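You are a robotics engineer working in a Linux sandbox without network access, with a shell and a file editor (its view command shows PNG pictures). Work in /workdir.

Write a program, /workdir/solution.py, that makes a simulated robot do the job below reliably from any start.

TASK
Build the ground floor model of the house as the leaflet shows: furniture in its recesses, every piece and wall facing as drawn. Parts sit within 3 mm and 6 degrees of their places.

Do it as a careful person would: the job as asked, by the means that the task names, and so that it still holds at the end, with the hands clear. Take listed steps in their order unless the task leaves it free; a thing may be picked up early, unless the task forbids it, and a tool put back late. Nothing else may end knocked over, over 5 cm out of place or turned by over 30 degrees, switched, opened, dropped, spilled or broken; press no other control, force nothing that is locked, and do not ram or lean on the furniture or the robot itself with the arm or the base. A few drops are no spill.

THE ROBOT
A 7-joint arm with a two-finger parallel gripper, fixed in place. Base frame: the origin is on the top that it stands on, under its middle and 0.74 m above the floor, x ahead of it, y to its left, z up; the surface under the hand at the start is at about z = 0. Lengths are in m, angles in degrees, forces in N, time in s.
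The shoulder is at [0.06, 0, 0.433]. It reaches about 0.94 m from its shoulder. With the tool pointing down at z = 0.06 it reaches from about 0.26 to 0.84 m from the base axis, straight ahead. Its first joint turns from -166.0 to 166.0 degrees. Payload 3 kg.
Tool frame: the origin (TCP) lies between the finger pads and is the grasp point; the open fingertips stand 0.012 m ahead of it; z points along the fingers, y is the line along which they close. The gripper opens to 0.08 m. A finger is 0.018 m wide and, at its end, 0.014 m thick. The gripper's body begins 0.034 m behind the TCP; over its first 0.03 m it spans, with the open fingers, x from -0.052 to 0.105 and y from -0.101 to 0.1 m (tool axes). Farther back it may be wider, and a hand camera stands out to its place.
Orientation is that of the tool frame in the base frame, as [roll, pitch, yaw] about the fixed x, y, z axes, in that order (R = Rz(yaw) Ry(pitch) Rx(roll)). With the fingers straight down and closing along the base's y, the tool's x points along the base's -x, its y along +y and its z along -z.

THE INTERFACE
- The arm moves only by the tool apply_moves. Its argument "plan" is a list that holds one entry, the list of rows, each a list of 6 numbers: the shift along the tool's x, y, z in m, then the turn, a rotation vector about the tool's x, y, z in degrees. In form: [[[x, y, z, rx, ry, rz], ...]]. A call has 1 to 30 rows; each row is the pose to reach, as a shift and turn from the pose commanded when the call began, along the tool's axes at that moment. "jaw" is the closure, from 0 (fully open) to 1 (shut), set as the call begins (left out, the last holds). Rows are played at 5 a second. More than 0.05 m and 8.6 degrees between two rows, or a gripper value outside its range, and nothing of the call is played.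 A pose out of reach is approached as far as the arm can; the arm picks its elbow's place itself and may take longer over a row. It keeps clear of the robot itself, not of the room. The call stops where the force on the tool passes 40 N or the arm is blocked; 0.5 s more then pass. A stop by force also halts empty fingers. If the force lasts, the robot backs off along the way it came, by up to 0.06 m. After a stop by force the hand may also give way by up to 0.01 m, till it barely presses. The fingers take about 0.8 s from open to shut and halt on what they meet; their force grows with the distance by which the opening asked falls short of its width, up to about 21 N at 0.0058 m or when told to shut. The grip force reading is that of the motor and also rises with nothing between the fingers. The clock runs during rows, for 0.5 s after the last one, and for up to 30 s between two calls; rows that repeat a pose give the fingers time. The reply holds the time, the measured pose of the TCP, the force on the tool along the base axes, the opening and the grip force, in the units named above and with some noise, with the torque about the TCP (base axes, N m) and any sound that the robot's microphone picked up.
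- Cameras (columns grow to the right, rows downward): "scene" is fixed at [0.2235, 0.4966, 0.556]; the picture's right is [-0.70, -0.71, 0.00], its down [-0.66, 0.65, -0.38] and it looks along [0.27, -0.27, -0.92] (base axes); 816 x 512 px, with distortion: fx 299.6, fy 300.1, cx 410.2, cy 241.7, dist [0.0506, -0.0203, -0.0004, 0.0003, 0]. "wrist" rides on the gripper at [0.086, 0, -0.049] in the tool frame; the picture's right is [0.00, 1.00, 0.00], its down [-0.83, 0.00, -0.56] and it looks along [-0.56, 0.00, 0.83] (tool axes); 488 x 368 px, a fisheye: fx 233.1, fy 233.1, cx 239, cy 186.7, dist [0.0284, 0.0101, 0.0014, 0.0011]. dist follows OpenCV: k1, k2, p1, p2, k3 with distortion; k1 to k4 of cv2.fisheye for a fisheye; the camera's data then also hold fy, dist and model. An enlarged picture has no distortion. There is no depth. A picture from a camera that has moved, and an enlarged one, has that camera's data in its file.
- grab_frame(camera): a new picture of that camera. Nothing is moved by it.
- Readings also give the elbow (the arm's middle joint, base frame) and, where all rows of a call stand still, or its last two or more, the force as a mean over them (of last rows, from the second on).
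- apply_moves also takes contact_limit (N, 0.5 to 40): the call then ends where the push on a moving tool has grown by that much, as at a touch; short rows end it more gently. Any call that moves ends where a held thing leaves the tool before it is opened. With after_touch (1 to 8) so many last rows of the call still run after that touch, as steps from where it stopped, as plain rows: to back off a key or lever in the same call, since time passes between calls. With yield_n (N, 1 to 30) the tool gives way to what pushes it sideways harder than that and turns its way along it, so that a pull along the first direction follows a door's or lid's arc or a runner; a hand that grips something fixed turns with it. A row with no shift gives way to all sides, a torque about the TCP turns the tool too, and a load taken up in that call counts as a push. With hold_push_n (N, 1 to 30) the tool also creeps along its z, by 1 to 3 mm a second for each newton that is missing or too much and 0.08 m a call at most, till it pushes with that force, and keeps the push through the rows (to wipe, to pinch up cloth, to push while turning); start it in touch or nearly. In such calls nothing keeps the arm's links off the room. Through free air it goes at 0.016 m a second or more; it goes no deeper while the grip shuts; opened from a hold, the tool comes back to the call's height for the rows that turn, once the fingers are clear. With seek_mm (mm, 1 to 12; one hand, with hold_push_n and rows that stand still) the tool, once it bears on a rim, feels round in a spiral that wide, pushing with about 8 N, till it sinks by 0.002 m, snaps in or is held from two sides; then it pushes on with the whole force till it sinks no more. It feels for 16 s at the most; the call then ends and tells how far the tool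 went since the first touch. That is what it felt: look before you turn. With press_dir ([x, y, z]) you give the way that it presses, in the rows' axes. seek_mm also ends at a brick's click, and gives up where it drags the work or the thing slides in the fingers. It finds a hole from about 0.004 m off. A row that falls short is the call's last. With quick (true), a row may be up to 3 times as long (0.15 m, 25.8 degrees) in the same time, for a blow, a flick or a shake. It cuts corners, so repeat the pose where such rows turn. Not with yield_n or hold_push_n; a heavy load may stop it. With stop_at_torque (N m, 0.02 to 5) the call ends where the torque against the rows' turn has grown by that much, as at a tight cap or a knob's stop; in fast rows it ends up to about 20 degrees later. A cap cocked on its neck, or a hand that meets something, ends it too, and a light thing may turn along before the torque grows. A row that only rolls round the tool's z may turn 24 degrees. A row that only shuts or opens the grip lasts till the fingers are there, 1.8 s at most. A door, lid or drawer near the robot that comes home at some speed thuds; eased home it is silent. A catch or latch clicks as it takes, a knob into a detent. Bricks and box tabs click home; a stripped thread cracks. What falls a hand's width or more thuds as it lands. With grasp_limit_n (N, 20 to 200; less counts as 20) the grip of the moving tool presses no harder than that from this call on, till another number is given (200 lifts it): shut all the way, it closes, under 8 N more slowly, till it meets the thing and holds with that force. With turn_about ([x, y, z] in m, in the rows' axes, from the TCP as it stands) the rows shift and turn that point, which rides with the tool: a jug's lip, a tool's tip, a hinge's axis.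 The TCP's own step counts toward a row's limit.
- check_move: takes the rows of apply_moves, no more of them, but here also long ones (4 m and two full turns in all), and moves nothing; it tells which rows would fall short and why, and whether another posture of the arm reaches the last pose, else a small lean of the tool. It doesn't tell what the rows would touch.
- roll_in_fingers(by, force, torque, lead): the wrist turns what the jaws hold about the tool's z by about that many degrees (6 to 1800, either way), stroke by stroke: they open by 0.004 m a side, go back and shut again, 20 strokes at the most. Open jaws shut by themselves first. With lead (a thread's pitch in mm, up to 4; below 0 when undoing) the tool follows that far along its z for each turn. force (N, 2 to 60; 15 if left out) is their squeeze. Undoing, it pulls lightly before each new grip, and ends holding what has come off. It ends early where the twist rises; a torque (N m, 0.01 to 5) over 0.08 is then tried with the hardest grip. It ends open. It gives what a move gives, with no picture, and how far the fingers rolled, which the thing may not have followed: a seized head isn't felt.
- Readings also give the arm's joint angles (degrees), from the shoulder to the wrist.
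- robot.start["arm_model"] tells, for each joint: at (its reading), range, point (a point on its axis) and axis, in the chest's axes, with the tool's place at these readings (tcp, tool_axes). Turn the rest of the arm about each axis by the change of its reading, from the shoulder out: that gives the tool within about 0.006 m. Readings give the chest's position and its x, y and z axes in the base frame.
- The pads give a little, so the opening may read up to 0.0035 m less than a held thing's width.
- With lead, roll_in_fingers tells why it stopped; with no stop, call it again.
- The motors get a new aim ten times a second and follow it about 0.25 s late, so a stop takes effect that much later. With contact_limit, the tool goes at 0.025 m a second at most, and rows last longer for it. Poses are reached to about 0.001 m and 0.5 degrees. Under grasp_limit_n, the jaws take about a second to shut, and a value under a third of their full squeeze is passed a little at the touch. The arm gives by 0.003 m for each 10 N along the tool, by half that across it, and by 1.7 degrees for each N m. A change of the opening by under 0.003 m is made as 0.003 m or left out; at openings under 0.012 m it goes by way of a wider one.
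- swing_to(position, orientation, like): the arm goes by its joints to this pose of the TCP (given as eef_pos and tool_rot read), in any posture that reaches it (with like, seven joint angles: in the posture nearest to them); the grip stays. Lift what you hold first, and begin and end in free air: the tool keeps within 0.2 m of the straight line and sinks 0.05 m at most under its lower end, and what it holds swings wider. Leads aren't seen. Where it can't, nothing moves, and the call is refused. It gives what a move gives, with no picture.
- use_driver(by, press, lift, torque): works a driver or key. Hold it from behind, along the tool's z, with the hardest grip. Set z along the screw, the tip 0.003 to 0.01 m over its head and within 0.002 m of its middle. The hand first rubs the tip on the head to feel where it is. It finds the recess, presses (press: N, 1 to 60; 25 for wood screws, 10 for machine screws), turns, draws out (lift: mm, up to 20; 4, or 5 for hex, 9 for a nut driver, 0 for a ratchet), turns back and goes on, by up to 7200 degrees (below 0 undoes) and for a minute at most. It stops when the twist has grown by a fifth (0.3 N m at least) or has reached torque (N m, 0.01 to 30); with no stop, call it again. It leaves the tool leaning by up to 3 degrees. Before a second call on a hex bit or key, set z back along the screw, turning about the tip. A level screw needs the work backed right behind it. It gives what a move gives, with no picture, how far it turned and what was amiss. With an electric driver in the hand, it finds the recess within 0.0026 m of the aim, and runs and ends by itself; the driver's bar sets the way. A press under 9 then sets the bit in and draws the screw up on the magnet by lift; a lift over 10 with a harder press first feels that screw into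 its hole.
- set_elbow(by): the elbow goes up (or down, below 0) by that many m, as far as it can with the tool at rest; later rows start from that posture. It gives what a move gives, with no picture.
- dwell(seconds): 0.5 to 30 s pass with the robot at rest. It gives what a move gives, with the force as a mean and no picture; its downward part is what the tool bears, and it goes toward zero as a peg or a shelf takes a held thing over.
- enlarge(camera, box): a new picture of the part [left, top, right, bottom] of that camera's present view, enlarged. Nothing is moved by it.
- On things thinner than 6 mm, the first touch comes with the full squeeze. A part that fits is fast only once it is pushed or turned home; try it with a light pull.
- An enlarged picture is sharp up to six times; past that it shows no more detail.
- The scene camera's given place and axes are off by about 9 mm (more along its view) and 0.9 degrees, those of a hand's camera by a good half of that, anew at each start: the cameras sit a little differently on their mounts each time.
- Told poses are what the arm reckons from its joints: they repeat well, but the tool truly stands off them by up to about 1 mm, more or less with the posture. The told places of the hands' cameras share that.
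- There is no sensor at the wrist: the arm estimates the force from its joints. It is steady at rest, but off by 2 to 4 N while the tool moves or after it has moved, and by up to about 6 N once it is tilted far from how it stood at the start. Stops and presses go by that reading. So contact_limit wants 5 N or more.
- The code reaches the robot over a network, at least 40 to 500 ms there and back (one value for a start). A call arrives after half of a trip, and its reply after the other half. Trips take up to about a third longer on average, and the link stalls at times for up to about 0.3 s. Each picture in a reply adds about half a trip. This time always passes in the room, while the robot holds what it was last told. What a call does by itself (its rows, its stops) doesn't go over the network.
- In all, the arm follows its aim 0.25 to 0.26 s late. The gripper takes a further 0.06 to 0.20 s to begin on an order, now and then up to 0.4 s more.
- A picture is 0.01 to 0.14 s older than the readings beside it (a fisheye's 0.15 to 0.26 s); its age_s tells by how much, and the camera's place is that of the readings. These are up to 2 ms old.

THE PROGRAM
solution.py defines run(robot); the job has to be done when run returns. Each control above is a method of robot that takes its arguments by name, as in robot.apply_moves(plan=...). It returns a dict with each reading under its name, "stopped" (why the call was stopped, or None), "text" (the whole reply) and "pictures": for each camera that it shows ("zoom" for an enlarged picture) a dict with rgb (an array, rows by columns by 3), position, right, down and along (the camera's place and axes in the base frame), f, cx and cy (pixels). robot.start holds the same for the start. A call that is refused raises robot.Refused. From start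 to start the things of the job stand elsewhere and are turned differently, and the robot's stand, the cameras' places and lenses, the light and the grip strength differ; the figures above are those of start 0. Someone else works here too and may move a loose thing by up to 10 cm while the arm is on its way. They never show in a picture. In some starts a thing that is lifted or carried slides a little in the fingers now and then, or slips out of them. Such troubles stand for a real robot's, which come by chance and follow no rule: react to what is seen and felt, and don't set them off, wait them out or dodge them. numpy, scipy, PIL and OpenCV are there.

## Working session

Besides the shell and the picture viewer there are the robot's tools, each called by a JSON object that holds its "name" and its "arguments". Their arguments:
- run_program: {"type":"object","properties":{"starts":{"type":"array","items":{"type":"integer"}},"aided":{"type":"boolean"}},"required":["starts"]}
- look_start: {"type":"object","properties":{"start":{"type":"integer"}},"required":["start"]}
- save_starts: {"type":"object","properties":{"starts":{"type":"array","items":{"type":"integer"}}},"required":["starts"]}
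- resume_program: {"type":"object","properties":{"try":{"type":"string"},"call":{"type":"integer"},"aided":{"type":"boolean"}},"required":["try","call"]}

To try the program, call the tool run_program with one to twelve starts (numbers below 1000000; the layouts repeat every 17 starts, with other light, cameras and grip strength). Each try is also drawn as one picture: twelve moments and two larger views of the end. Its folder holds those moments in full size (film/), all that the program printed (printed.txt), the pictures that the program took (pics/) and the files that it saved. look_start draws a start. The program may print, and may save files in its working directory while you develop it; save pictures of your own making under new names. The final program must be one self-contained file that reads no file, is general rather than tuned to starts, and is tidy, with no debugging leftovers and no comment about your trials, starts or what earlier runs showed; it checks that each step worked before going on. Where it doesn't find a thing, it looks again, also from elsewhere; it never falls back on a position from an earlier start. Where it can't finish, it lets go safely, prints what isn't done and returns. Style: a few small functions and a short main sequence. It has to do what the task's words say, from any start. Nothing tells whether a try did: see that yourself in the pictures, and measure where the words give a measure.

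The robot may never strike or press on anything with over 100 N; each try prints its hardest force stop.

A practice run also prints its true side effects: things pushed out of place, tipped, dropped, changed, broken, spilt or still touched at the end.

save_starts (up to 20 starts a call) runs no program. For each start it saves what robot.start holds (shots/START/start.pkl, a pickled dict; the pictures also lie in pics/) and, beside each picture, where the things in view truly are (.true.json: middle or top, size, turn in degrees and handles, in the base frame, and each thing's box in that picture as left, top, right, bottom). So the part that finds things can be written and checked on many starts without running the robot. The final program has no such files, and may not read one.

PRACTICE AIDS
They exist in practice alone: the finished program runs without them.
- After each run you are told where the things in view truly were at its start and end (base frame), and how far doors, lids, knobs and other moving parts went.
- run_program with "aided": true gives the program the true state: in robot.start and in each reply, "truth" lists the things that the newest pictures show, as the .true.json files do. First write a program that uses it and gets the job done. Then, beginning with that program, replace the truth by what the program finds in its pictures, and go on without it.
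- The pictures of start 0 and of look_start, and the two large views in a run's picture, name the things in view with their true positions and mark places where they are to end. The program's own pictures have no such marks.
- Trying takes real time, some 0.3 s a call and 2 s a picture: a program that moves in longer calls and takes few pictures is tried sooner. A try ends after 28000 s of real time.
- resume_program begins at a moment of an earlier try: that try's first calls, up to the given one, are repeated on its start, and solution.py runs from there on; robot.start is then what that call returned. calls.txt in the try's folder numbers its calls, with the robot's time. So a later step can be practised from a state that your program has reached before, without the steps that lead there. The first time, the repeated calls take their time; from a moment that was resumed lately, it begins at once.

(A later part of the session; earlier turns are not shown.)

```bash
cd /workdir && cat src/10_geometry.py src/20_things.py src/30_vision.py
```

```text
"""Builds the ground floor of the house model.

Every thing is a set of coloured blocks whose edges are fitted to enlarged pictures of the hand camera.
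Poses are 4 x 4 matrices in the base frame; a box is a pose whose axes are scaled to its half sizes.
"""
import collections
import functools
import itertools

import cv2
import numpy as np
from numpy.linalg import inv, norm
from scipy.optimize import least_squares
from scipy.spatial.transform import Rotation

MM = 1e-3
RANDOM = np.random.default_rng(0)


class Trouble(Exception):
    """A step did not work."""


# ---------------------------------------------------------------- geometry

def in_batches(size):
    """Makes a function work through the rows of its first argument batch by batch, which saves memory."""
    def batched(function):
        return lambda rows, *rest: np.concatenate([function(rows[i:i + size], *rest)
                                                   for i in range(0, len(rows) or 1, size)])
    return batched


def joined(batches):
    """Joins tuples of arrays, array by array."""
    return [np.concatenate(arrays) for arrays in zip(*batches)]


def frame(place=(0, 0, 0), turn=(0, 0, 0)):
    """Pose(s) from a place and a rotation vector in degrees."""
    place, turn = np.broadcast_arrays(np.asarray(place, float), np.asarray(turn, float))
    T = np.tile(np.eye(4), place.shape[:-1] + (1, 1))
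    rotations = Rotation.from_rotvec(np.array(turn).reshape(-1, 3), degrees=True).as_matrix()
    T[..., :3, :3], T[..., :3, 3] = rotations.reshape(turn.shape + (3,)), place
    return T


def turned(axis, degrees):
    return frame(turn=np.multiply.outer(degrees, np.eye(3)['xyz'.index(axis)]))


def raised(T, height):
    return frame((0, 0, height)) @ T


def turn_of(T):
    return Rotation.from_matrix(T[..., :3, :3]).as_rotvec(degrees=True)


def heading_of(T):
    return np.degrees(np.arctan2(T[1, 0], T[0, 0]))


def level(T):
    return frame(T[:3, 3], (0, 0, heading_of(T)))


def apply(T, points):
    return points @ np.swapaxes(T[..., :3, :3], -1, -2) + (T[:, None, :3, 3] if T.ndim > 2 else T[:3, 3])


def unit(v):
    return v / (norm(v, axis=-1, keepdims=True) + 1e-12)


def between(A, B, share):
    """The poses at these shares of the straight way from A to B."""
    step = inv(A) @ B
    return A @ frame(np.multiply.outer(share, step[:3, 3]), np.multiply.outer(share, turn_of(step)))


def combined(*groups):
    """All products of one pose from each group."""
    groups = [np.reshape(group, (-1, 4, 4)) for group in groups]
    return functools.reduce(lambda A, B: (A[:, None] @ B).reshape(-1, 4, 4), groups)


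def sphere(count):
    """Directions spread evenly all round."""
    z, turn = np.linspace(1, -1, count), np.arange(count) * np.pi * (3 - 5 ** 0.5)
    return np.c_[np.sqrt(1 - z * z)[:, None] * np.c_[np.cos(turn), np.sin(turn)], z]


def grid(*axes):
    return np.stack(np.meshgrid(*axes), -1).reshape(-1, len(axes))


def boxes(*spans):
    """Boxes from (x0, x1, y0, y1, z0, z1) in mm."""
    spans = np.reshape(spans, (-1, 3, 2)) * MM
    B = frame(spans.mean(2))
    B[:, :3, :3] *= np.diff(spans)[:, None, :, 0] / 2
    return B


def padded(blocks, margin):
    half = norm(blocks[:, :3], axis=1, keepdims=True)
    return blocks * (1 + margin / half * [1, 1, 1, 0])


@in_batches(100)
def clearance(movers, fixed, far=0.03):
    """For each row of moving boxes, a lower bound of its gap to the fixed boxes (separating axes)."""
    half = norm(fixed[:, :3, :3], axis=1)
    inside = np.einsum('fij,nkfi->nkfj', fixed[:, :3, :3] / half[:, None], movers[:, :, None, :3, 3] - fixed[:, :3, 3])
    rough = norm(np.maximum(abs(inside) - half, 0), axis=3) - norm(movers[..., :3, :3], axis=(2, 3))[..., None]
    n, k, f = np.nonzero(rough < far)
    A, B = np.swapaxes(movers[n, k], 1, 2)[..., :3], np.swapaxes(fixed[f], 1, 2)[..., :3]
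    crossed = np.cross(A[:, :3, None], B[:, None, :3]).reshape(-1, 9, 3) + 1e-11
    axes = np.concatenate([A[:, :3], B[:, :3], crossed], 1)
    axes /= norm(axes, axis=2, keepdims=True)
    spans = abs(axes @ np.swapaxes(np.concatenate([A[:, 3:] - B[:, 3:], A[:, :3], B[:, :3]], 1), 1, 2))
    gaps = np.full(len(movers), far)
    np.minimum.at(gaps, n, (spans[..., 0] - spans[..., 1:].sum(2)).max(1))
    return gaps


@in_batches(500)
def hidden(points, eye, blocks):
    """Which points lie behind these boxes, seen from the eye."""
    back = inv(blocks)
    start = back[:, :3, :3] @ eye + back[:, :3, 3]
    pace = 1 / (back[:, :3, :3] @ (points - eye).T + 1e-9)
    middle, half = -start[..., None] * pace, abs(pace)
    enter, leave = (middle - half).max(1), (middle + half).min(1)
    return ((enter < leave - 1e-6) & (leave > 0) & (enter < 1 - 0.4 * MM / norm(points - eye, axis=1))).any(0)


def carve(box, hole):
    """What is left of a span (3 x 2) without the hole, as spans."""
    box, rest = box.copy(), []
    if (np.minimum(box[:, 1], hole[:, 1]) <= np.maximum(box[:, 0], hole[:, 0])).any():
        return [box]
    for axis in (2, 1, 0):
        for side, sign in ((0, 1), (1, -1)):
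            if sign * box[axis, side] < sign * hole[axis, side]:
                rest.append(box.copy())
                rest[-1][axis, 1 - side] = box[axis, side] = hole[axis, side]
    return rest


class Shape:
    """Blocks (colour, x0, x1, y0, y1, z0, z1) in mm; a later one replaces earlier ones, and no colour cuts a hole.

    Edges and faces are sampled about every `step` mm. `rounding` is the radius of the edges above the plinth.
    """

    def __init__(self, step, *blocks, rounding=0.0):
        self.blocks, solids = blocks, []
        for number, (colour, *span) in enumerate(blocks, 1):
            span = np.reshape(span, (3, 2)).astype(float)
            solids = [(n, s) for n, old in solids for s in carve(old, span)] + [(number, span)] * bool(colour)
        self.numbers = np.array([n for n, _ in solids])
        self.boxes = boxes(*[s for _, s in solids])
        self.low, self.high = np.array([s for _, s in solids]).transpose(2, 0, 1) * MM
        low, high = self.low.min(0), self.high.max(0)
        self.size, self.middle, self.hull = high - low, (high + low) / 2, boxes(np.c_[low, high] / MM)
        self.corners = np.array([[a[0], b[1], c[2]] for pair in zip(self.low, self.high)
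                                 for a, b, c in itertools.product(pair, repeat=3)])
        cuts = [np.unique(np.r_[self.low[:, a], self.high[:, a]]) for a in range(3)]
        counts = np.ceil(self.size / step / MM).astype(int)
        runs = [np.linspace(low[a], high[a], 2 * counts[a] + 1)[1::2] + 0.03 * MM for a in range(3)]
        self.paints = np.array([-1] + [list(PAINT).index(colour or 'base') for colour, *_ in blocks])
        self.edges, self.along, inward, seams = joined(self.edges_along(axis, cuts, runs) for axis in range(3))
        self.faces, self.normals, self.tints = joined(self.faces_across(axis, cuts, runs) for axis in range(3))
        self.step, self.inward = step * MM, inward * rounding * MM * (self.edges[:, 2:] > 3.5 * MM)
        self.faint = seams & (rounding < 1)

    def gap(self, A, B):
        """How far its corners move between two poses."""
        return norm(apply(A @ self.hull[0], CUBE) - apply(B @ self.hull[0], CUBE), axis=-1).max(-1)

    def block_at(self, points):
        return (((points[:, None] > self.low) & (points[:, None] < self.high)).all(2) * self.numbers).max(1)

    def edges_along(self, axis, cuts, runs):
        """Points on creases and seams, their direction, at outer creases the way into the block, and which are
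        mere seams between blocks of one paint."""
        P = grid(*[runs[a] if a == axis else cuts[a] for a in range(3)])
        around = np.roll([[0, 1, 1], [0, 1, -1], [0, -1, -1], [0, -1, 1]], axis, 1)
        ring = np.array([self.block_at(P + 1e-6 * way) for way in around])
        filled = (ring > 0).sum(0)
        real = (filled % 2 == 1) | (filled == 2) & (ring.sum(0) != 2 * ring.max(0))
        inward = ((ring > 0) & (filled == 1)).T @ around.astype(float)
        seam = (self.paints[ring] == self.paints[ring].max(0)).sum(0) == 2
        return P[real], np.tile(np.eye(3)[axis], (real.sum(), 1)), inward[real], (seam & (filled == 2))[real]

    def faces_across(self, axis, cuts, runs):
        """Points on the faces, their normals and their paints."""
        P = grid(*[cuts[a] if a == axis else runs[a] for a in range(3)])
        under, over = (self.block_at(P + sign * 1e-6 * np.eye(3)[axis]) for sign in (-1, 1))
        real = (under > 0) != (over > 0)
        return P[real], np.outer(np.sign(under - over), np.eye(3)[axis])[real], self.paints[(under + over)[real]]

    def outline(self, eye):
        """Where the edge points show from the eye (a rounded edge lies inside the sharp one), and which are crisp."""
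        across = unit(np.cross(self.along, self.edges - eye))
        depth = across * self.inward
        grazed = abs(depth.sum(1)) > abs(depth).sum(1) - 1e-9
        radius = abs(self.inward).max(1, keepdims=True)
        out = np.where(grazed[:, None], -np.sign(depth.sum(1))[:, None] * across, -unit(self.inward))
        return self.edges + self.inward + radius * out, (grazed | (radius[:, 0] < MM)) & ~self.faint

    def sketches(self):
        """For each of the WAYS of looking at it: points on edges along x, y and z, on faces, and 1 mm farther along
        those edges; and the paints of the face points."""
        points, tints, rarity = [], [], np.bincount(self.tints)[self.tints] ** -0.6
        for way in WAYS:
            eye = self.middle + 0.35 * way
            edges = [RANDOM.permutation(np.flatnonzero(self.along[:, axis] * ~self.faint))[:150] for axis in range(3)]
            edges = np.ravel([np.resize(some[~hidden(self.edges[some], eye, self.boxes)], FACES) for some in edges])
            faces = np.argsort(-(self.normals @ way - 0.1) * rarity / RANDOM.exponential(size=len(rarity)))[:120]
            faces = np.resize(faces[~hidden(self.faces[faces], eye, self.boxes)], FACES)
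            outline = self.outline(eye)[0][edges]
            points.append(np.r_[outline, self.faces[faces], outline + self.along[edges] * MM])
            tints.append(self.tints[faces])
        return np.float32(points), np.array(tints)


WAYS, EDGES, FACES = sphere(300), 72, 24
CUBE = grid([-1, 1], [-1, 1], [-1, 1])
RESTS = frame(turn=[[0, 0, 0], [90, 0, 0], [-90, 0, 0], [0, 90, 0], [0, -90, 0], [180, 0, 0]])


# ---------------------------------------------------------------- the kit, as the leaflet shows it

def both(colour, x0, x1, *rest):
    return (colour, x0, x1, *rest), (colour, -x1, -x0, *rest)


def hollow(x, y, length, width, z0, z1):
    return None, x - length / 2, x + length / 2, y - width / 2, y + width / 2, z0, z1


def wall(colour, length, height, slots, *openings):
    """Long walls are notched from above, cross walls slotted from below."""
    span = (34.5, 63) if height == 63 else (0, 29)
    return Shape(3, (colour, -length / 2, length / 2, -3, 3, 0, height), *[hollow(x, 0, 7.2, 6, *span) for x in slots],
                 *[(None, x0, x1, -3, 3, z0, z1) for x0, x1, z0, z1 in openings])


def board(*holders):
    blocks = [('board', -120, 120, -125, 125, 0, 8)]
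    for x, y, length, width in holders:
        blocks += [('board', *hollow(x, y, length + 10, width + 10, 8, 17)[1:]), hollow(x, y, length, width, 8, 17)]
    return Shape(6, *blocks)


@functools.cache
def rack(name, walls):
    """A board with these walls in their holders, as plain slabs."""
    slabs = [(c, x0, x1, y + y0, y + y1, 8, 8 + z1) for part, y in RACKS[name].items() if part in walls
             for c, x0, x1, y0, y1, _, z1 in SHAPES[part].blocks[:1]]
    return Shape(6, *SHAPES[name].blocks, *slabs)


@functools.cache
def house(walls):
    """The base with these walls in it. The slots of the cross walls are left out, as the long walls fill them."""
    blocks = list(SHAPES['base'].blocks)
    for name in walls:
        for colour, *span in SHAPES[name].blocks:
            if name in RACKS['long board'] or span[1] - span[0] > 10:
                corners = apply(PLACES[name] @ boxes(span)[0], CUBE) / MM
                blocks.append((colour, *np.c_[corners.min(0), corners.max(0)].round(3).ravel()))
    return Shape(3, *blocks)


# Log brightness, log red/green and log green/blue, each against those of the base's wood.
PAINT = {'base': (0, 0, 0), 'board': (0.1, -0.07, -0.05), 'paper': (0.3, -0.15, -0.23), 'beige': (-0.23, -0.04, -0.09),
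         'teak': (-0.5, 0.27, 0.17), 'rug': (-0.85, 0.13, -0.42), 'pane': (-0.25, -0.12, -0.17),
         'cream': (-0.22, -0.04, -0.08), 'steel': (-0.3, -0.12, -0.26), 'grey': (-0.44, -0.14, -0.27),
         'yellow': (-0.05, -0.04, 0.31), 'white': (0.1, -0.12, -0.21), 'red': (-0.45, 0.38, -0.07),
         'green': (-0.4, -0.33, 0.02), 'purple': (-0.6, 0.11, -0.45), 'blue': (-0.4, -0.33, -0.45)}
# How the tone of an upright face differs from its paint, and what is added to that on a face that is turned up.
SIDE_LIGHT, TOP_LIGHT = np.array([-0.15, 0.05, 0.04]), np.array([0.4, -0.09, -0.09])
# Scales a difference of tones by how much light and shade change it.
SHADE = np.float32([[1.8, 0, 0], [4.5, 9, 0], [1.5, -3.5, 6]])
SHAPES = {
    'base': Shape(3, ('base', -122, 122, -95, 95, 0, 18), *[hollow(0, y, 228, 7.2, 11, 18) for y in (76.1, -8, -76.1)],
                  hollow(66.1, 53.1, 49.6, 29.6, 14, 18), hollow(18.1, 58.1, 21.6, 19.6, 14, 18),
                  hollow(-48, 33.2, 63.6, 39.6, 14, 18), hollow(79, -42, 27.6, 55.6, 14, 18),
                  hollow(-48, -58, 69.6, 21.6, 14, 18)),
    'sofa': Shape(1.5, ('beige', -24, 24, -14, 14, 0, 3), ('beige', -18, 18, -14, 6, 3, 15.7),
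                  ('beige', -24, 24, 6, 14, 3, 32.2), *both('beige', 18, 24, -14, 6, 3, 24), rounding=2),
    'table': Shape(1.5, ('rug', -31, 31, -19, 19, 0, 3), ('teak', -28, 28, -15, 15, 24.5, 29.2),
                   *both('teak', 21.8, 25.2, 9.4, 12.6, 3, 24.5), *both('teak', 21.8, 25.2, -12.6, -9.4, 3, 24.5)),
    'cabinet': Shape(1.5, ('teak', -10, 10, -9, 9, 0, 3.1), ('teak', -7.9, 7.9, -6.4, 6.4, 3.1, 57.4),
                     ('pane', -5.6, 5.6, -6.4, -6.3, 7, 28.7), ('pane', -5.6, 5.6, -6.4, -6.3, 32.3, 53.9)),
    'kitchen': Shape(1.5, ('cream', -34, 34, -10, 10, 0, 3), ('cream', -34, 34, -10, 9, 3, 29.7),
                     ('teak', -34, 34, -10, 10, 29.7, 32.7), ('steel', -6, 18, -6.5, 6.5, 32.6, 32.7),
                     ('steel', -33.9, -13, 8.9, 9, 3.3, 29.7)),
    'staircase': Shape(1.5, ('grey', -13, 13, -27, 27, 0, 3),
                       *[('grey', -13, 13, 9 * k - 27, 9 * k - 18, 3, 11.1 + 8.1 * k) for k in range(6)], rounding=0.5),
    'lounge wall': wall('yellow', 226, 63, (-100, 100), (46, 86, 37, 56)),
    'spine wall': wall('white', 226, 63, (-100, 20, 100), (34, 58, 7, 54)),
    'front door wall': wall('red', 226, 63, (-100, 20, 100), (-76, -24, 37, 56), (36, 60, 7, 54)),
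    'kitchen wall': wall('green', 94, 56, (-34, 34), (-12, 12, 0, 45)),
< truncated lines 310-320 >
....1, 14), 0),
    ('lounge wall', (0, 76.1, 11), 0), ('spine wall', (0, -8, 11), 0), ('front door wall', (0, -76.1, 11), 0),
    ('kitchen wall', (20, -42, 18), 90), ('patio door wall', (-100, 0, 18), 90), ('gable wall', (100, 0, 18), 90))}
SYMMETRIC = 'table', 'kitchen wall'
# A part that could be taken for a bit of another comes after it.
SEARCH_ORDER = *RACKS['long board'], *RACKS['cross board'], 'table', 'staircase', 'sofa', 'kitchen', 'cabinet'

CAMERA = frame((0.086, 0, -0.049), (0, -34.15, 0)) @ turned('z', 90)
SHOULDER = np.array([0.06, 0, 0.433])
TABLE_TOP = boxes((-1500, 1500, -1500, 1500, -100, -0.7))
# The robot's plate with its foot, the robot's own column, and the pole beside it.
STAND = boxes((-210, 146, -135, 216, 67, 101), (-125, 125, -125, 125, 0, 67), (-100, 135, -95, 95, 100, 130),
              (-70, 130, -75, 75, 130, 245), (100, 156, -45, 45, 100, 170), (-5, 125, -65, 65, 245, 540),
              (-196, -130, 132, 198, 100, 900))
# Seen from the leaflet's foot: its prop, the wall of the room, and how far the table reaches in front of it.
BEHIND_LEAFLET, ROOM_WALL = boxes((-215, 215, -3, 130, 0, 300)), boxes((-1500, 1500, 190, 400, 0, 1500))
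TABLE_DEPTH = 0.54
HAND = ((-22, 22, -102, 102, -50, -34), (-27, 27, -102, 102, -80, -50), (-32, 32, -104, 106, -155, -80),
        (-52, -25, -18, 18, -83, -44), (74, 113, -15, 15, -87, -45), (30, 85, -7, 7, -103, -68),
        (-45, 45, -45, 45, -290, -112))


def fingers(opening, margin=0):
    """Spans of the two fingers, which flare out toward the hand."""
    y, pieces = opening / MM / 2, ((9, 0, 14, -8, 12), (10, 4, 20, -17, -8), (11, 4, 27, -36, -17))
    return [(-w - margin, w + margin, *sorted((side * (y + a - margin), side * (y + b))), z0, z1 + margin)
            for side in (1, -1) for w, a, b, z0, z1 in pieces]


# ---------------------------------------------------------------- seeing

class View:
    """A picture as log brightness and two log colour ratios, with the camera's pose and the hand in it."""

    def __init__(self, picture, lens, opening):
        self.told = frame(picture['position'])
        self.told[:3, :3] = Rotation.from_matrix(np.c_[picture['right'], picture['down'], picture['along']]).as_matrix()
        self.lens, self.f, self.centre = lens, picture['f'], np.array([picture['cx'], picture['cy']]) - 0.4
        self.size = np.array(picture['rgb'].shape[1::-1])
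        self.hand = self.told @ inv(CAMERA) @ boxes(HAND[0], *fingers(opening, 0.6))
        r, g, b = np.log(cv2.GaussianBlur(picture['rgb'].astype('f4'), (0, 0), 0.8) + 12).transpose(2, 0, 1)
        self.tone = np.dstack([(r + g + b) / 3, r - g, g - b])

    @property
    def pose(self):
        return self.told @ self.lens.mount

    @property
    def eye(self):
        return self.pose[:3, 3]

    def pixels(self, points):
        Y = apply(inv(self.pose), points)
        return Y[..., :2] / np.maximum(Y[..., 2:], MM) * self.f + self.centre

    def sees(self, points, blocks=boxes()):
        u = self.pixels(points)
        seen = ((u > 3) & (u < self.size - 4)).all(1)
        seen[seen] = ~hidden(points[seen], self.eye, np.concatenate([self.hand, blocks]))
        return seen

    def tones(self, u):
        return cv2.remap(self.tone, u.astype('f4').reshape(len(u), -1, 2), None, cv2.INTER_LINEAR,
                         borderMode=cv2.BORDER_REPLICATE).reshape(*u.shape[:-1], 3)

    def edges(self, shape, T, blocks):
        """The shape's edge points that are in view, their directions and how far they can be trusted."""
        points, crisp = shape.outline(apply(inv(T), self.eye))
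        seen = self.sees(apply(T, shape.edges), np.concatenate([T @ shape.boxes, blocks]))
        return apply(T, points[seen]), shape.along[seen] @ T[:3, :3].T, np.where(crisp[seen], 1, 0.3)

    def offsets(self, points, along, reach):
        """For edge points: the normal in the picture, how many pixels off the nearest edge is, and how clear."""
        u = self.pixels(points)
        tangent = unit(self.pixels(points + along * MM) - u)
        normal, k = tangent[:, ::-1] * [1, -1], np.arange(-int(reach) - 2, int(reach) + 3)
        strip = self.tones(u[:, None, None] + k[:, None, None] * normal[:, None, None]
                           + np.arange(-3, 4, 1.5)[:, None] * tangent[:, None, None]).mean(2)
        slope = norm(strip[:, 2:] - strip[:, :-2], axis=2)
        left, mid, right = slope[:, :-2], slope[:, 1:-1], slope[:, 2:]
        peak = (mid >= left) & (mid > right)
        best = (peak * mid / (mid + 0.06) * np.exp(-1.5 * (k[2:-2] / reach) ** 2)).argmax(1)
        left, mid, right, peak = (a[np.arange(len(u)), best] for a in (left, mid, right, peak))
        offset = k[2:-2][best] + peak * (left - right) / np.minimum(2 * (left + right) - 4 * mid, -1e-6)
        return normal, offset, peak * mid ** 2 / (mid ** 2 + 0.04 ** 2)

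    def clues(self, known):
        """Maps (0 to 255) of how clear an edge runs in each of eight directions, then of the likeness to each paint.

        The edges of known things (shapes and poses) are left out; a mask tells what they cover.
        """
        dx, dy = (cv2.Sobel(self.tone, -1, *order, scale=1 / 8) for order in ((1, 0), (0, 1)))
        double = (dy * dy - dx * dx).sum(2), -2 * (dx * dy).sum(2)
        power, turn = np.hypot(*double), np.arctan2(double[1], double[0])
        clear = power / (power + 0.025 ** 2)
        blocks = np.concatenate([STAND] + [T @ shape.boxes for shape, T in known])
        for shape, T in known:
            points, along, _ = self.edges(shape, T, blocks)
            ends = np.stack([self.pixels(points + sign * shape.step * along / 2) for sign in (-1, 1)], 1)
            cv2.polylines(clear, ends.round().astype(np.int32), False, 0, 4)
        lines = [clear * np.maximum(np.cos(turn - k * np.pi / 4), 0) ** 2 for k in range(8)]
        tone = (self.tone - np.float32(self.lens.cast)) @ SHADE
        paints = [np.exp(-((tone - np.float32(paint) @ SHADE) ** 2).sum(2)) for paint in PAINT.values()]
        u = grid(*[np.linspace(1.5, n - 2.5, 120) for n in self.size])
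        rays = np.c_[(u - self.centre) / self.f, np.ones(len(u))] @ self.pose[:3, :3].T
        floor = self.eye + rays * (self.eye[2] - 0.025) / np.maximum(-rays[:, 2:], 0.01)
        tall = blocks[blocks[:, 2, 3] + abs(blocks[:, 2, :3]).sum(1) > 0.025]
        covered = hidden(floor, self.eye, np.concatenate([self.hand, tall]))
        covered = cv2.resize(cv2.dilate(np.uint8(covered).reshape(120, 120), None), self.size.tolist()) > 0
        return np.uint8([255 * layer + 0.5 for layer in lines + paints]), covered

    def likeness(self, shape, poses, clues, slack):
        """For each pose and each quarter of its sketch: how well it agrees with the clues, and how much is in view."""
        result, (clues, covered) = np.zeros((2, 4, len(poses))), clues
        C = np.float32(inv(self.pose) @ poses)
        middle = C[:, :3, :3] @ shape.middle + C[:, :3, 3]
        rim = self.size / 2 / self.f * middle[:, 2:] + norm(shape.size) / 4
        aside = abs(middle[:, :2] - (self.size / 2 - self.centre) / self.f * middle[:, 2:])
        near = np.flatnonzero((aside < rim).all(1) & (middle[:, 2] > 0.05))
        if not len(near):
            return result
        radius = slack * self.f / np.median(middle[near, 2])
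        width, clues = 2 * int(radius * 0.7) + 1, clues / np.float32(255)
        lines = np.array([cv2.blur(cv2.dilate(m, np.ones((width, width))), (width, width)) for m in clues[:8]])
        maps = np.r_[lines - 0.7 * lines.mean(0), clues[8:]]
        maps[:, covered] = np.nan
        points, tints = shape.sketches
        for batch in np.array_split(near, len(near) // 2000 + 1):
            way = (np.einsum('nij,ni->nj', C[batch, :3, :3], -middle[batch]) @ WAYS.T).argmax(1)
            Y = C[batch, :3, :3] @ points[way].transpose(0, 2, 1) + C[batch, :3, 3:]
            u = Y[:, :2] * (self.f / np.maximum(Y[:, 2:], 0.01)) + np.float32(self.centre[:, None] + 0.5)
            u, run = u[..., :-EDGES], u[..., -EDGES:] - u[..., :EDGES]
            layer = np.c_[(np.arctan2(run[:, 1], run[:, 0]) * (8 / np.pi) + 16.5).astype(int) % 8, tints[way] + 8]
            x, y = u.astype(int).transpose(1, 0, 2)
            value = maps.take((layer * self.size[1] + y) * self.size[0] + x, mode='clip')
            inside = (x >= 0) & (y >= 0) & (x < self.size[0]) & (y < self.size[1]) & ~np.isnan(value)
            result[..., batch] = [a.reshape(len(a), 4, -1).mean(2).T for a in (np.where(inside, value, 0), inside)]
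        return result


def distinct(shape, poses, scores, count, gap):
    """The best poses, of which no two are within the gap of each other, and not all at one place."""
    order = np.argsort(-scores)[:6000]
    corners, merit, kept = apply(poses[order] @ shape.hull[0], CUBE[[0, 3, 5]]), scores[order], []
    while merit.any() and len(kept) < count:
        kept.append(merit.argmax())
        away = corners - corners[kept[-1]]
        crowding = np.where(norm(away.mean(1), axis=1) < 0.04, 1 - 1.5 / count, 1)
        merit = merit * (norm(away, axis=2).max(1) > gap) * crowding
    return poses[order[kept]], scores[order[kept]]


def search(shape, poses, views, known, spread, settle=lambda poses: poses, count=60):
    """The poses that look most like the pictures, best first, and their scores.

    They are sought within about `spread` (mm along, degrees about the base axes) of the given ones.
    """
    clues, spread = [view.clues(known) for view in views], np.array(spread, float)
    while True:
        poses, slack = settle(poses), spread[0] * MM
        agreement, share = np.sum([view.likeness(shape, poses, c, slack) for view, c in zip(views, clues)], 0)
        parts = np.maximum(agreement / (share + 0.4), 0) + [[0.03], [0.03], [0.03], [0.1]]
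        scores = parts[:3].prod(0) ** (1 / 3) * parts[3] ** 0.7
        poses, scores = distinct(shape, poses, scores, count, max(3 * slack, 6 * MM))
        if slack < 1.5 * MM:
            return poses, scores
        spread, count = spread * 0.65, max(8, count * 2 // 3)
        nudge = RANDOM.normal(size=(120, len(poses), 6)) * spread * (np.arange(120) > 0)[:, None, None]
        middles = poses[:, :3, :3] @ shape.middle + poses[:, :3, 3]
        poses = (frame(middles + nudge[..., :3] * MM, nudge[..., 3:]) @ frame(-middles) @ poses).reshape(-1, 4, 4)


def fit(shape, T, views, blocks=boxes(), reaches=(10, 7, 5, 3, 2, 2), give=(20, 20, 20, 20, 20, 20)):
    """Moves the shape till its edges lie on those of the pictures.

    `give` is how far it is likely to be off, in mm along and in degrees about its own axes.
    Returns the pose and the share of its edges that were found.
    """
    stiffness, total = 1 / (np.multiply(give, [MM] * 3 + [np.radians(1)] * 3)) ** 2, np.zeros(6)
    for reach in reaches:
        rows, centred = [np.zeros((0, 9))], T @ frame(shape.middle)
        for view in views:
            points, along, trust = view.edges(shape, T, blocks)
            if len(points):
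                normal, offset, weight = view.offsets(points, along, reach)
                Y = apply(inv(view.pose), points)
                pull = np.c_[normal, -(normal * Y[:, :2]).sum(1) / Y[:, 2]] * view.f / Y[:, 2:]
                pull = pull @ view.pose[:3, :3].T @ T[:3, :3]
                rows.append(np.c_[pull, np.cross(apply(inv(centred), points), pull), offset, weight * trust, trust])
        rows = np.vstack(rows)
        J, offset, weight, step = rows[:, :6], rows[:, 6], rows[:, 7], np.zeros(6)
        for _ in range(4):
            W = 0.2 * weight / (1 + ((offset - J @ step) / (0.3 * reach)) ** 2)
            step = np.linalg.solve(J.T * W @ J + np.diag(stiffness), J.T * W @ offset - stiffness * total)
        total += step
        T = centred @ frame(step[:3], np.degrees(step[3:])) @ frame(-shape.middle)
    return T, (weight * np.exp(-(offset - J @ step) ** 2 / 2)).sum() / (rows[:, 8].sum() + 10)


def best_fit(shape, guesses, *how):
    return max((fit(shape, T, *how) for T in guesses), key=lambda found: found[1], default=(None, 0))


def evidence(shape, T, views, blocks):
    """How well the pictures bear out this pose, 0 to 1: by edges in all three directions, and by smooth faces of the
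    right paint. A paint with little area counts for more, a dark one takes on more of the colours round it, and what is
    hidden counts a little against the pose."""
    faces, normals, likes, tints = apply(T, shape.faces), shape.normals @ T[:3, :3].T, [[]], [np.zeros(0, int)]
    found, due = np.zeros(3), np.full(3, 3.0)
    for view in views:
        points, along, trust = view.edges(shape, T, blocks)
        due += 0.08 * ((~hidden(apply(T, shape.edges), view.eye, T @ shape.boxes)).sum() - len(points))
        if len(points):
            _, offset, weight = view.offsets(points, along, 2)
            axis = abs(along @ T[:3, :3]).argmax(1)
            found += np.bincount(axis, trust * weight * np.exp(-offset ** 2 / 2), 3)
            due += np.bincount(axis, trust, 3)
        seen = (normals * unit(view.eye - faces)).sum(1) > 0.2
        seen[seen] = view.sees(faces[seen], np.concatenate([blocks, T @ shape.boxes]))
        if seen.any():
            tints.append(shape.tints[seen])
            tones = view.tones(view.pixels(faces[seen, None]) + 1.5 * CUBE[::2, :2])
            paints = np.array([*PAINT.values()])[tints[-1]]
            off = (tones.mean(1) - view.lens.cast - SIDE_LIGHT - normals[seen, 2:] * TOP_LIGHT - paints) @ SHADE
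            roughness = tones[..., 0].var(1) / 0.04 ** 2
            likes.append(np.exp(-0.55 * np.exp(paints[:, 0]) * (off ** 2).sum(1)) / (1 + roughness))
    tints = np.concatenate(tints)
    weights = np.bincount(tints)[tints] ** -0.6
    edges = np.exp(np.average(np.log(found / due + 0.01), weights=due ** 0.5))
    return edges * (np.concatenate(likes) @ weights / (weights.sum() + 1e-9)) ** 0.7


class Lens:
    """How the hand camera differs from what is told: its seat on the mount, and its colour cast."""

    def __init__(self):
        self.mount, self.cast = np.eye(4), np.array([4.85, 0.21, 0.31])

    def calibrate(self, views, poses):
        """Finds the mount that makes these sightings of the base agree; returns the base's pose and the misfit."""
        told = np.array([view.told for view in views])
        seen = inv(told @ self.mount) @ poses
        flat = raised(level(poses[0]), -poses[0][2, 3])

        def misfit(x):
            off = inv(flat @ frame(x[6:9] * MM, x[9:])) @ told @ frame(x[:3] * MM, x[3:6]) @ seen
            return np.r_[(np.c_[off[:, :3, 3] / MM, turn_of(off)] / [0.5, 0.5, 0.7, 0.25, 0.25, 0.1]).ravel(),
                         x / [4, 4, 9, 0.5, 0.5, 0.5, 50, 50, 0.7, 0.1, 0.1, 10]]
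        x = least_squares(misfit, np.zeros(12), loss='soft_l1', f_scale=2).x
        self.mount = frame(x[:3] * MM, x[3:6])
        return flat @ frame(x[6:9] * MM, x[9:]), np.sqrt(np.mean(misfit(x) ** 2))
```

```bash
cd /workdir && sed -n 66,82p src/20_things.py; cat src/40_arm.py src/50_bench.py src/90_main.py
```

```text
    'kitchen': Shape(1.5, ('cream', -34, 34, -10, 10, 0, 3), ('cream', -34, 34, -10, 9, 3, 29.7),
                     ('teak', -34, 34, -10, 10, 29.7, 32.7), ('steel', -6, 18, -6.5, 6.5, 32.6, 32.7),
                     ('steel', -33.9, -13, 8.9, 9, 3.3, 29.7)),
    'staircase': Shape(1.5, ('grey', -13, 13, -27, 27, 0, 3),
                       *[('grey', -13, 13, 9 * k - 27, 9 * k - 18, 3, 11.1 + 8.1 * k) for k in range(6)], rounding=0.5),
    'lounge wall': wall('yellow', 226, 63, (-100, 100), (46, 86, 37, 56)),
    'spine wall': wall('white', 226, 63, (-100, 20, 100), (34, 58, 7, 54)),
    'front door wall': wall('red', 226, 63, (-100, 20, 100), (-76, -24, 37, 56), (36, 60, 7, 54)),
    'kitchen wall': wall('green', 94, 56, (-34, 34), (-12, 12, 0, 45)),
    'patio door wall': wall('purple', 178, 56, (-76, -8, 76), (12, 56.5, 0, 45)),
    'gable wall': wall('blue', 178, 56, (-76, -8, 76), (22, 46, 30, 47)),
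    'long board': board(*[(0, y, 228, 7.6) for y in (5, 55, 105)]),
    'cross board': board((0, 5, 96, 7.6), (0, 55, 180, 7.6), (0, 105, 180, 7.6), (-78, -77, 21.6, 19.6)),
    'leaflet': Shape(8, ('paper', -210, 210, 0, 2, 0, 297)),
}
RACKS = {'long board': {'front door wall': 5, 'spine wall': 55, 'lounge wall': 105},
         'cross board': {'kitchen wall': 5, 'patio door wall': 55, 'gable wall': 105}}
# ---------------------------------------------------------------- the arm

def reading(reply):
    T = frame(reply['eef_pos'])
    T[:3, :3] = Rotation.from_euler('xyz', reply['tool_rot'], degrees=True).as_matrix()
    return T


class Arm:
    """Kinematics, clearance and moves. `pose` is the tool's pose, `load` the boxes of what it holds."""

    def __init__(self, robot):
        model = robot.start['arm_model']
        self.robot, self.rest, self.trim, self.lens = robot, reading(robot.start), np.eye(4), Lens()
        self.at, (self.least, self.most) = np.array(model['at']), np.array(model['range']).T
        self.points, self.axes = np.add(model['point'], robot.start['chest position']), unit(np.array(model['axis']))
        self.note(robot.start)

    def note(self, reply):
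        self.reply, self.pose, self.joints = reply, reading(reply) @ self.trim, np.array(reply['joint angles'])
        self.opening = reply['grip_width']

    def links(self, joints):
        """Tool poses and the points and axes of the joints, for rows of joint angles."""
        T, points, axes = np.tile(np.eye(4), (len(joints), 1, 1)), [], []
        for point, axis, angle in zip(self.points, self.axes, (joints - self.at).T):
            points.append(T[:, :3, :3] @ point + T[:, :3, 3])
            axes.append(T[:, :3, :3] @ axis)
            T = T @ frame(point, np.outer(angle, axis)) @ frame(-point)
        return T @ self.rest, np.stack(points, 1), np.stack(axes, 1)

    def solve(self, goals, seed=None):
        """Joint angles for these tool poses, elbow up, and how many degrees they keep from their limits."""
        if seed is None:
            seed = np.tile([0.0, 20, 0, 110, 0, 50, 0], (len(goals), 1))
            seed[:, 0] = np.degrees(np.arctan2(*(goals[:, :2, 3] - 0.2 * goals[:, :2, 2] - SHOULDER[:2]).T[::-1]))
            seed[:, 6] = (turn_of(inv(self.links(seed)[0]) @ goals)[:, 2] + 225) % 360 - 225
        joints = np.array(np.broadcast_to(seed, (len(goals), 7)))
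        for round_ in range(24):
            T, points, axes = self.links(joints)
            miss = np.c_[goals[:, :3, 3] - T[:, :3, 3], 0.3 * np.radians(turn_of(goals @ inv(T)))]
            J = np.concatenate([np.cross(axes, T[:, None, :3, 3] - points), 0.3 * axes], 2)
            wish = np.radians(joints * [0, 0, -0.3, 0, 0, 0, 0]) * (round_ < 16)
            left = miss - np.einsum('nj,njk->nk', wish, J)
            push = np.linalg.solve(np.swapaxes(J, 1, 2) @ J + 2e-4 * np.eye(6), left[..., None])
            step = np.degrees(wish + (J @ push)[..., 0])
            joints += step / np.maximum(1, abs(step).max(1, keepdims=True) / 25)
            joints[:, :6] = np.clip(joints[:, :6], self.least[:6], self.most[:6])
        spare = np.minimum(joints - self.least, self.most - joints) - [0, 0, 0, 24, 0, 0, 0] * (joints < 90)
        return joints, np.where(norm(miss, axis=1) < 0.5 * MM, spare.min(1), -99)

    def limbs(self, joints):
        """Boxes round the wrist and the forearm."""
        _, points, axes = self.links(joints)
        forearm = points[:, 4] - points[:, 3]
        B = np.stack([frame(points[:, 5]), frame(points[:, 4] - forearm * 0.6)], 1)
        B[:, 0, :3, :3] = np.stack([0.056 * axes[:, 6], 0.1 * axes[:, 5], 0.056 * np.cross(axes[:, 5], axes[:, 6])], 2)
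        B[:, 1, :3, :3] = np.stack([0.4 * forearm, 0.08 * axes[:, 3], 0.07 * unit(np.cross(forearm, axes[:, 3]))], 2)
        return B

    def move(self, goals, step=0.04, **options):
        """Takes the tool through these poses in rows of `step`; tells whether it got there unstopped."""
        path = [self.pose]
        for goal in np.reshape(goals, (-1, 4, 4)):
            way = inv(path[-1]) @ goal
            count = int(max(norm(way[:3, 3]) / step, norm(turn_of(way)) / min(8, 400 * step))) + 1
            path += list(between(path[-1], goal, np.arange(1, count + 1) / count))
        path += path[-1:] * 3
        for first in range(0, len(path) - 1, 30):
            rows = inv(path[first]) @ np.array(path[first + 1:first + 31])
            self.note(self.robot.apply_moves(plan=[np.c_[rows[:, :3, 3], turn_of(rows)].tolist()], **options))
            if self.reply['stopped'] or 'stopped in row' in self.reply['text']:
                if 'left the tool' in self.reply['text']:
                    self.grip(0)
                return False
        return norm(self.pose[:3, 3] - path[-1][:3, 3]) < 0.005

    def grip(self, opening):
        jaw = float(np.clip(1 - opening / 0.08, 0, 1))
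        self.note(self.robot.apply_moves(plan=[[[0.0] * 6] * 6], jaw=jaw))

    def settle_elbow(self, joints):
        """The arm picks its own posture on the way; brings it back to the planned one."""
        if abs(self.joints - joints).max() > 12:
            try:
                self.note(self.robot.swing_to(position=self.reply['eef_pos'], orientation=self.reply['tool_rot'],
                                              like=joints.tolist()))
                self.note(self.robot.dwell(seconds=0.5))
            except self.robot.Refused:
                pass

    def picture(self, points):
        """An enlarged picture of the hand camera that takes in these points."""
        wrist = self.robot.start['pictures']['wrist']
        Y = apply(inv(self.pose @ CAMERA @ self.lens.mount), points)
        angle = np.arctan2(norm(Y[:, :2], axis=1), Y[:, 2])[:, None]
        u = unit(Y[:, :2]) * angle * (1 + wrist['dist'][0] * angle ** 2) * wrist['f'] + [wrist['cx'], wrist['cy']]
        size = np.array(wrist['rgb'].shape[1::-1])
        low = np.clip(u.min(0), 0, size - 60)
        high = np.clip(u.max(0), low + 60, size)
        zoom = self.robot.enlarge(camera='wrist', box=[int(v) for v in (*low, *high)])['pictures']['zoom']
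        view = View(zoom, self.lens, self.opening)
        self.pose = view.told @ inv(CAMERA)
        self.trim = inv(reading(self.reply)) @ self.pose
        return view


# ---------------------------------------------------------------- the bench

class Bench:
    """The arm and what it knows of the things round it.

    `held` is the part in the hand and `hold` its pose in the tool frame; `placed` are the parts in the house;
    `views` are close pictures of parts that have not been touched since; `fallen` are parts that have slipped out;
    `failed` are, for each part, the grips with which a step did not work.
    """

    def __init__(self, robot):
        self.arm, self.poses, self.views, self.tries = Arm(robot), {}, {}, collections.Counter()
        self.taken, self.placed, self.fallen, self.failed = set(), set(), set(), collections.defaultdict(list)
        self.held = self.hold = self.plan = None

    def forget(self, name):
        self.poses.pop(name, None)
        self.views.pop(name, None)
        self.placed.discard(name)

    def known(self, *but):
        return [(SHAPES[name], T) for name, T in self.poses.items() if name not in (*but, self.held)]

    def blocks(self, *but):
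        """Boxes of all that can hide a thing, but for the named things."""
        found = [STAND] + [T @ shape.boxes for shape, T in self.known(*but)]
        if self.held and self.held not in but:
            found.append(padded(self.arm.pose @ self.hold @ SHAPES[self.held].boxes, 0.0025))
        return np.concatenate(found)

    def house(self):
        """The shape of the base with the walls that are in it, and the boxes of all else."""
        walls = tuple(name for name in PLACES if name in self.placed and 'wall' in name)
        return house(walls), self.blocks('base', *walls)

    def obstacles(self, *but):
        """Boxes of all that is to be kept clear of, but for the named things and the held one."""
        found = [TABLE_TOP, STAND]
        for name, T in self.poses.items():
            if name == 'leaflet':
                found += [T @ BEHIND_LEAFLET, level(T) @ ROOM_WALL]
            elif name not in (*but, self.held):
                found.append(T @ (SHAPES[name].hull if name == 'base' or 'wall' in name else SHAPES[name].boxes))
        return np.concatenate(found)

    def move_base(self, T):
        shift = T @ inv(self.poses.get('base', T))
        self.poses.update({name: shift @ self.poses[name] for name in self.placed & set(self.poses)}, base=T)

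    def gaps(self, joints):
        """How far each piece of the arm and the hand, and the load, keep from everything at these joint angles."""
        hand = boxes(*HAND, *fingers(self.arm.opening))
        if self.held:
            hand = np.concatenate([hand, self.hold @ SHAPES[self.held].hull])
        pieces = np.concatenate([self.arm.links(joints)[0][:, None] @ hand, self.arm.limbs(joints)], 1)
        return clearance(pieces.reshape(-1, 1, 4, 4), self.obstacles()).reshape(len(joints), -1)

    def route(self, joints):
        """A clear way to these joint angles: straight in the joints, else higher up, else by detours."""
        arm = self.arm
        ends = np.array([arm.joints, joints])
        tools, end_gaps = arm.links(ends)[0], self.gaps(ends).min(0)
        for attempt, margin in enumerate(np.linspace(0.022, 0.005, 120)):
            shifts = RANDOM.uniform(-0.13, 0.13, (2, 3)) * (attempt > 3)
            shifts[:, 2] = np.maximum((0, 0.17, 0.24, 0.34 * (attempt > 16))[attempt % 4] - tools[:, 2, 3], 0)
            over, spare = arm.solve(frame(shifts) @ tools, ends)
            stops = [ends[0], *over, ends[1]]
            way = np.vstack([np.linspace(a, b, int(abs(b - a).max() / 3.5) + 2)[1:] for a, b in zip(stops, stops[1:])
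                             if abs(b - a).max() > 0.5] + [ends[1:]])
            if spare.min() > -1 and (self.gaps(way) >= np.minimum(margin, end_gaps - 0.002)).all():
                return way
        return None

    def travel(self, goal):
        """Takes the tool to this pose by a clear way; tells whether there is one."""
        joints, spare = self.arm.solve(goal[None])
        way = self.route(joints[0]) if spare[0] > 0 else None
        if way is None:
            return False
        if not self.arm.move([*self.arm.links(way)[0][:-1], goal], step=0.048):
            raise Trouble('the arm was stopped on its way')
        if self.gaps(joints).min() > 0.029:
            self.arm.settle_elbow(joints[0])
        return True

    def look(self, target, radius, distance, heading=None, steepness=60, at=None, unlike=()):
        """A picture of a ball round the target, from about this distance, heading and angle above the table.

        It avoids views in which the thing `at` is hidden or, if a wall, edge on, and those like the views `unlike`.
        """
        headings, slopes, lengths, aims, rolls = grid(
            np.arange(-180, 180, 15), np.arange(40, 91, 10), [1, 1.3, 1.7], [0, -18, 18], [0, -45, 45]).T
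        eyes = frame(target) @ turned('z', headings + 90) @ turned('x', 90 + slopes)
        eyes = eyes @ frame(np.outer(lengths, [0, 0, -distance]))
        goals = eyes @ turned('z', rolls) @ turned('x', aims) @ inv(CAMERA)
        cost = abs(slopes - steepness) * 1.5 + 60 * (lengths - 1) + abs(aims) / 2 + abs(rolls) / 2
        if heading is not None:
            cost += abs((headings - heading + 180) % 360 - 180)
        if at and 'wall' in at:
            cost += 300 * np.maximum(0, 0.5 - abs(eyes[:, :3, 2] @ self.poses[at][:3, 1]))
        for view in unlike:
            cost += 500 * np.maximum(0, eyes[:, :3, 2] @ unit(target - view.eye) - 0.5) ** 2
        for batch in np.array_split(np.argsort(cost), 6):
            joints, spare = self.arm.solve(goals[batch])
            cost[batch] += abs(joints - self.arm.joints).max(1) / 8 + abs(joints[:, 4]) / 4
            batch = batch[(spare > 5) & (self.gaps(joints).min(1) > 0.025)]
            if at:
                points, others = apply(self.poses[at], SHAPES[at].corners), self.blocks(at)
                cost[batch] += [150 * hidden(points, eye, others).mean() for eye in eyes[batch, :3, 3]]
            for i in batch[np.argsort(cost[batch])][:8]:
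                if self.travel(goals[i]):
                    return self.arm.picture(target + radius * np.r_[eyes[i, :3, :2].T, -eyes[i, :3, :2].T])
        raise Trouble('there is no place to look from')


# ---------------------------------------------------------------- the job

def locate(bench, name):
    """Makes sure that there are close pictures of the part, wherever it now is. A wall may have gone with its board."""
    if name in bench.poses and name not in bench.views:
        place = apply(bench.poses[name], SHAPES[name].middle)
        if not inspect(bench, name) and (name in bench.taken or 'wall' not in name):
            find_again(bench, name, place)
    if name not in bench.views:
        survey(bench)
    if name not in bench.views and not (name in bench.poses and inspect(bench, name)):
        bench.taken.add(name)
        bench.fallen.add(name)
        bench.tries[name] += 2
        raise Trouble('it is not to be found')


def review(bench):
    """Looks the house over; a part that does not show in its place no longer counts as placed."""
    for last in (False, True):
        views, (shape, blocks) = [], bench.house()
        for steepness in (85, 65):
            views.append(bench.look(apply(bench.poses['base'], 0.03 * UP), 0.15, 0.3, None, steepness, unlike=views))
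        guesses = bench.poses['base'] @ frame(grid(*[[0, -0.006, 0.006]] * 2, [0]))
        T, quality = best_fit(shape, guesses, views, blocks, (14, 10, 7, 5, 3, 2), (5, 5, 0.5, 0.1, 0.1, 2))
        if quality > 0.6 or last:
            break
        find_base(bench)
    bench.move_base(T)
    for name in sorted(bench.placed):
        is_seated(bench, name, views)


def empty_hand(bench):
    """After a step that did not work: sets the held part on the table or, if it has slipped out, finds it."""
    arm, name = bench.arm, bench.held
    if arm.opening > SHUT:
        arm.move(raised(arm.pose, max(0, 0.1 - (arm.pose @ bench.hold)[2, 3])), step=0.008)
        plan_to_park(bench)
        put(bench)
    else:
        print(f'{name}: it has slipped out of the fingers')
        bench.held = None
        bench.fallen.add(name)
        find_again(bench, name, arm.pose[:3, 3])


def check(bench, name):
    """Makes sure that the part just let go of is seated; a raised end of a wall shows only from the side."""
    views = [close_up(bench, name, bench.poses[name])]
    if 'wall' in name:
        views.append(bench.look(apply(bench.poses[name], SHAPES[name].middle), 0.14, 0.28, None, 50, name))
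    if not is_seated(bench, name, views):
        raise Trouble('it is not seated')


def carry(bench, name):
    """Moves the part as planned, and notes a grip that did not work, unless the part merely slipped out."""
    try:
        take(bench, name)
        put(bench)
        if bench.plan.final:
            check(bench, name)
    except Trouble:
        if bench.arm.opening > SHUT or not bench.held:
            bench.failed[name].append(bench.plan.grip.pose)
        raise


def make_room(bench, name):
    """Stands the nearest loose part somewhere else."""
    hull = (bench.poses[name] @ SHAPES[name].hull)[None]
    gap, other = min([(clearance(hull, bench.poses[other] @ SHAPES[other].hull, 0.1)[0], other)
                      for other in missing(bench) if other != name and other in bench.poses], default=(1, None))
    if gap < 0.07:
        locate(bench, other)
        goals = parking_places(bench, other, RESTS[0])
        bench.plan = best_plan(bench, other, bench.poses[other], grips_of(other), goals)
    if not bench.plan.grip:
        raise Trouble('there is no way to take hold of it')
    carry(bench, other)


def install(bench, name):
    """One go at the part: it ends in its place, or where it can be taken better."""
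    locate(bench, name)
    if is_seated(bench, name, bench.views[name]):
        return
    bench.plan = plan_for(bench, name)
    if not bench.plan.grip:
        del bench.views[name]
        return make_room(bench, name)
    carry(bench, name)


def missing(bench):
    return [name for name in PLACES if name not in bench.placed]


def build(bench):
    """Puts the parts in, in the leaflet's order. The house is looked over after any mishap, and at the end."""
    doubt = False
    while todo := missing(bench):
        name = bench.held or todo[0]
        if bench.tries[name] > 12:
            raise Trouble(f'the {name} could not be put in')
        try:
            if bench.held:
                empty_hand(bench)
                doubt = True
            else:
                install(bench, name)
            if doubt and not bench.fallen or not missing(bench):
                review(bench)
                doubt = False
        except (Trouble, bench.arm.robot.Refused) as why:
            print(f'{name}: {why}')
        bench.tries[name] += 1


def let_go(arm):
    """Lowers what the hand holds till it bears on something, opens the hand and draws back."""
    arm.move(raised(arm.pose, -arm.pose[2, 3]), step=0.005, contact_limit=6)
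    arm.grip(arm.opening + 0.01)
    arm.move(arm.pose @ frame((0, 0, -0.08)), step=0.01)


def run(robot):
    bench = Bench(robot)
    try:
        build(bench)
    except Trouble as why:
        print(f'Stopped: {why}')
        if bench.held:
            let_go(bench.arm)
    print('Not in place: ' + ', '.join(missing(bench)) if missing(bench) else 'The ground floor is built.')
```

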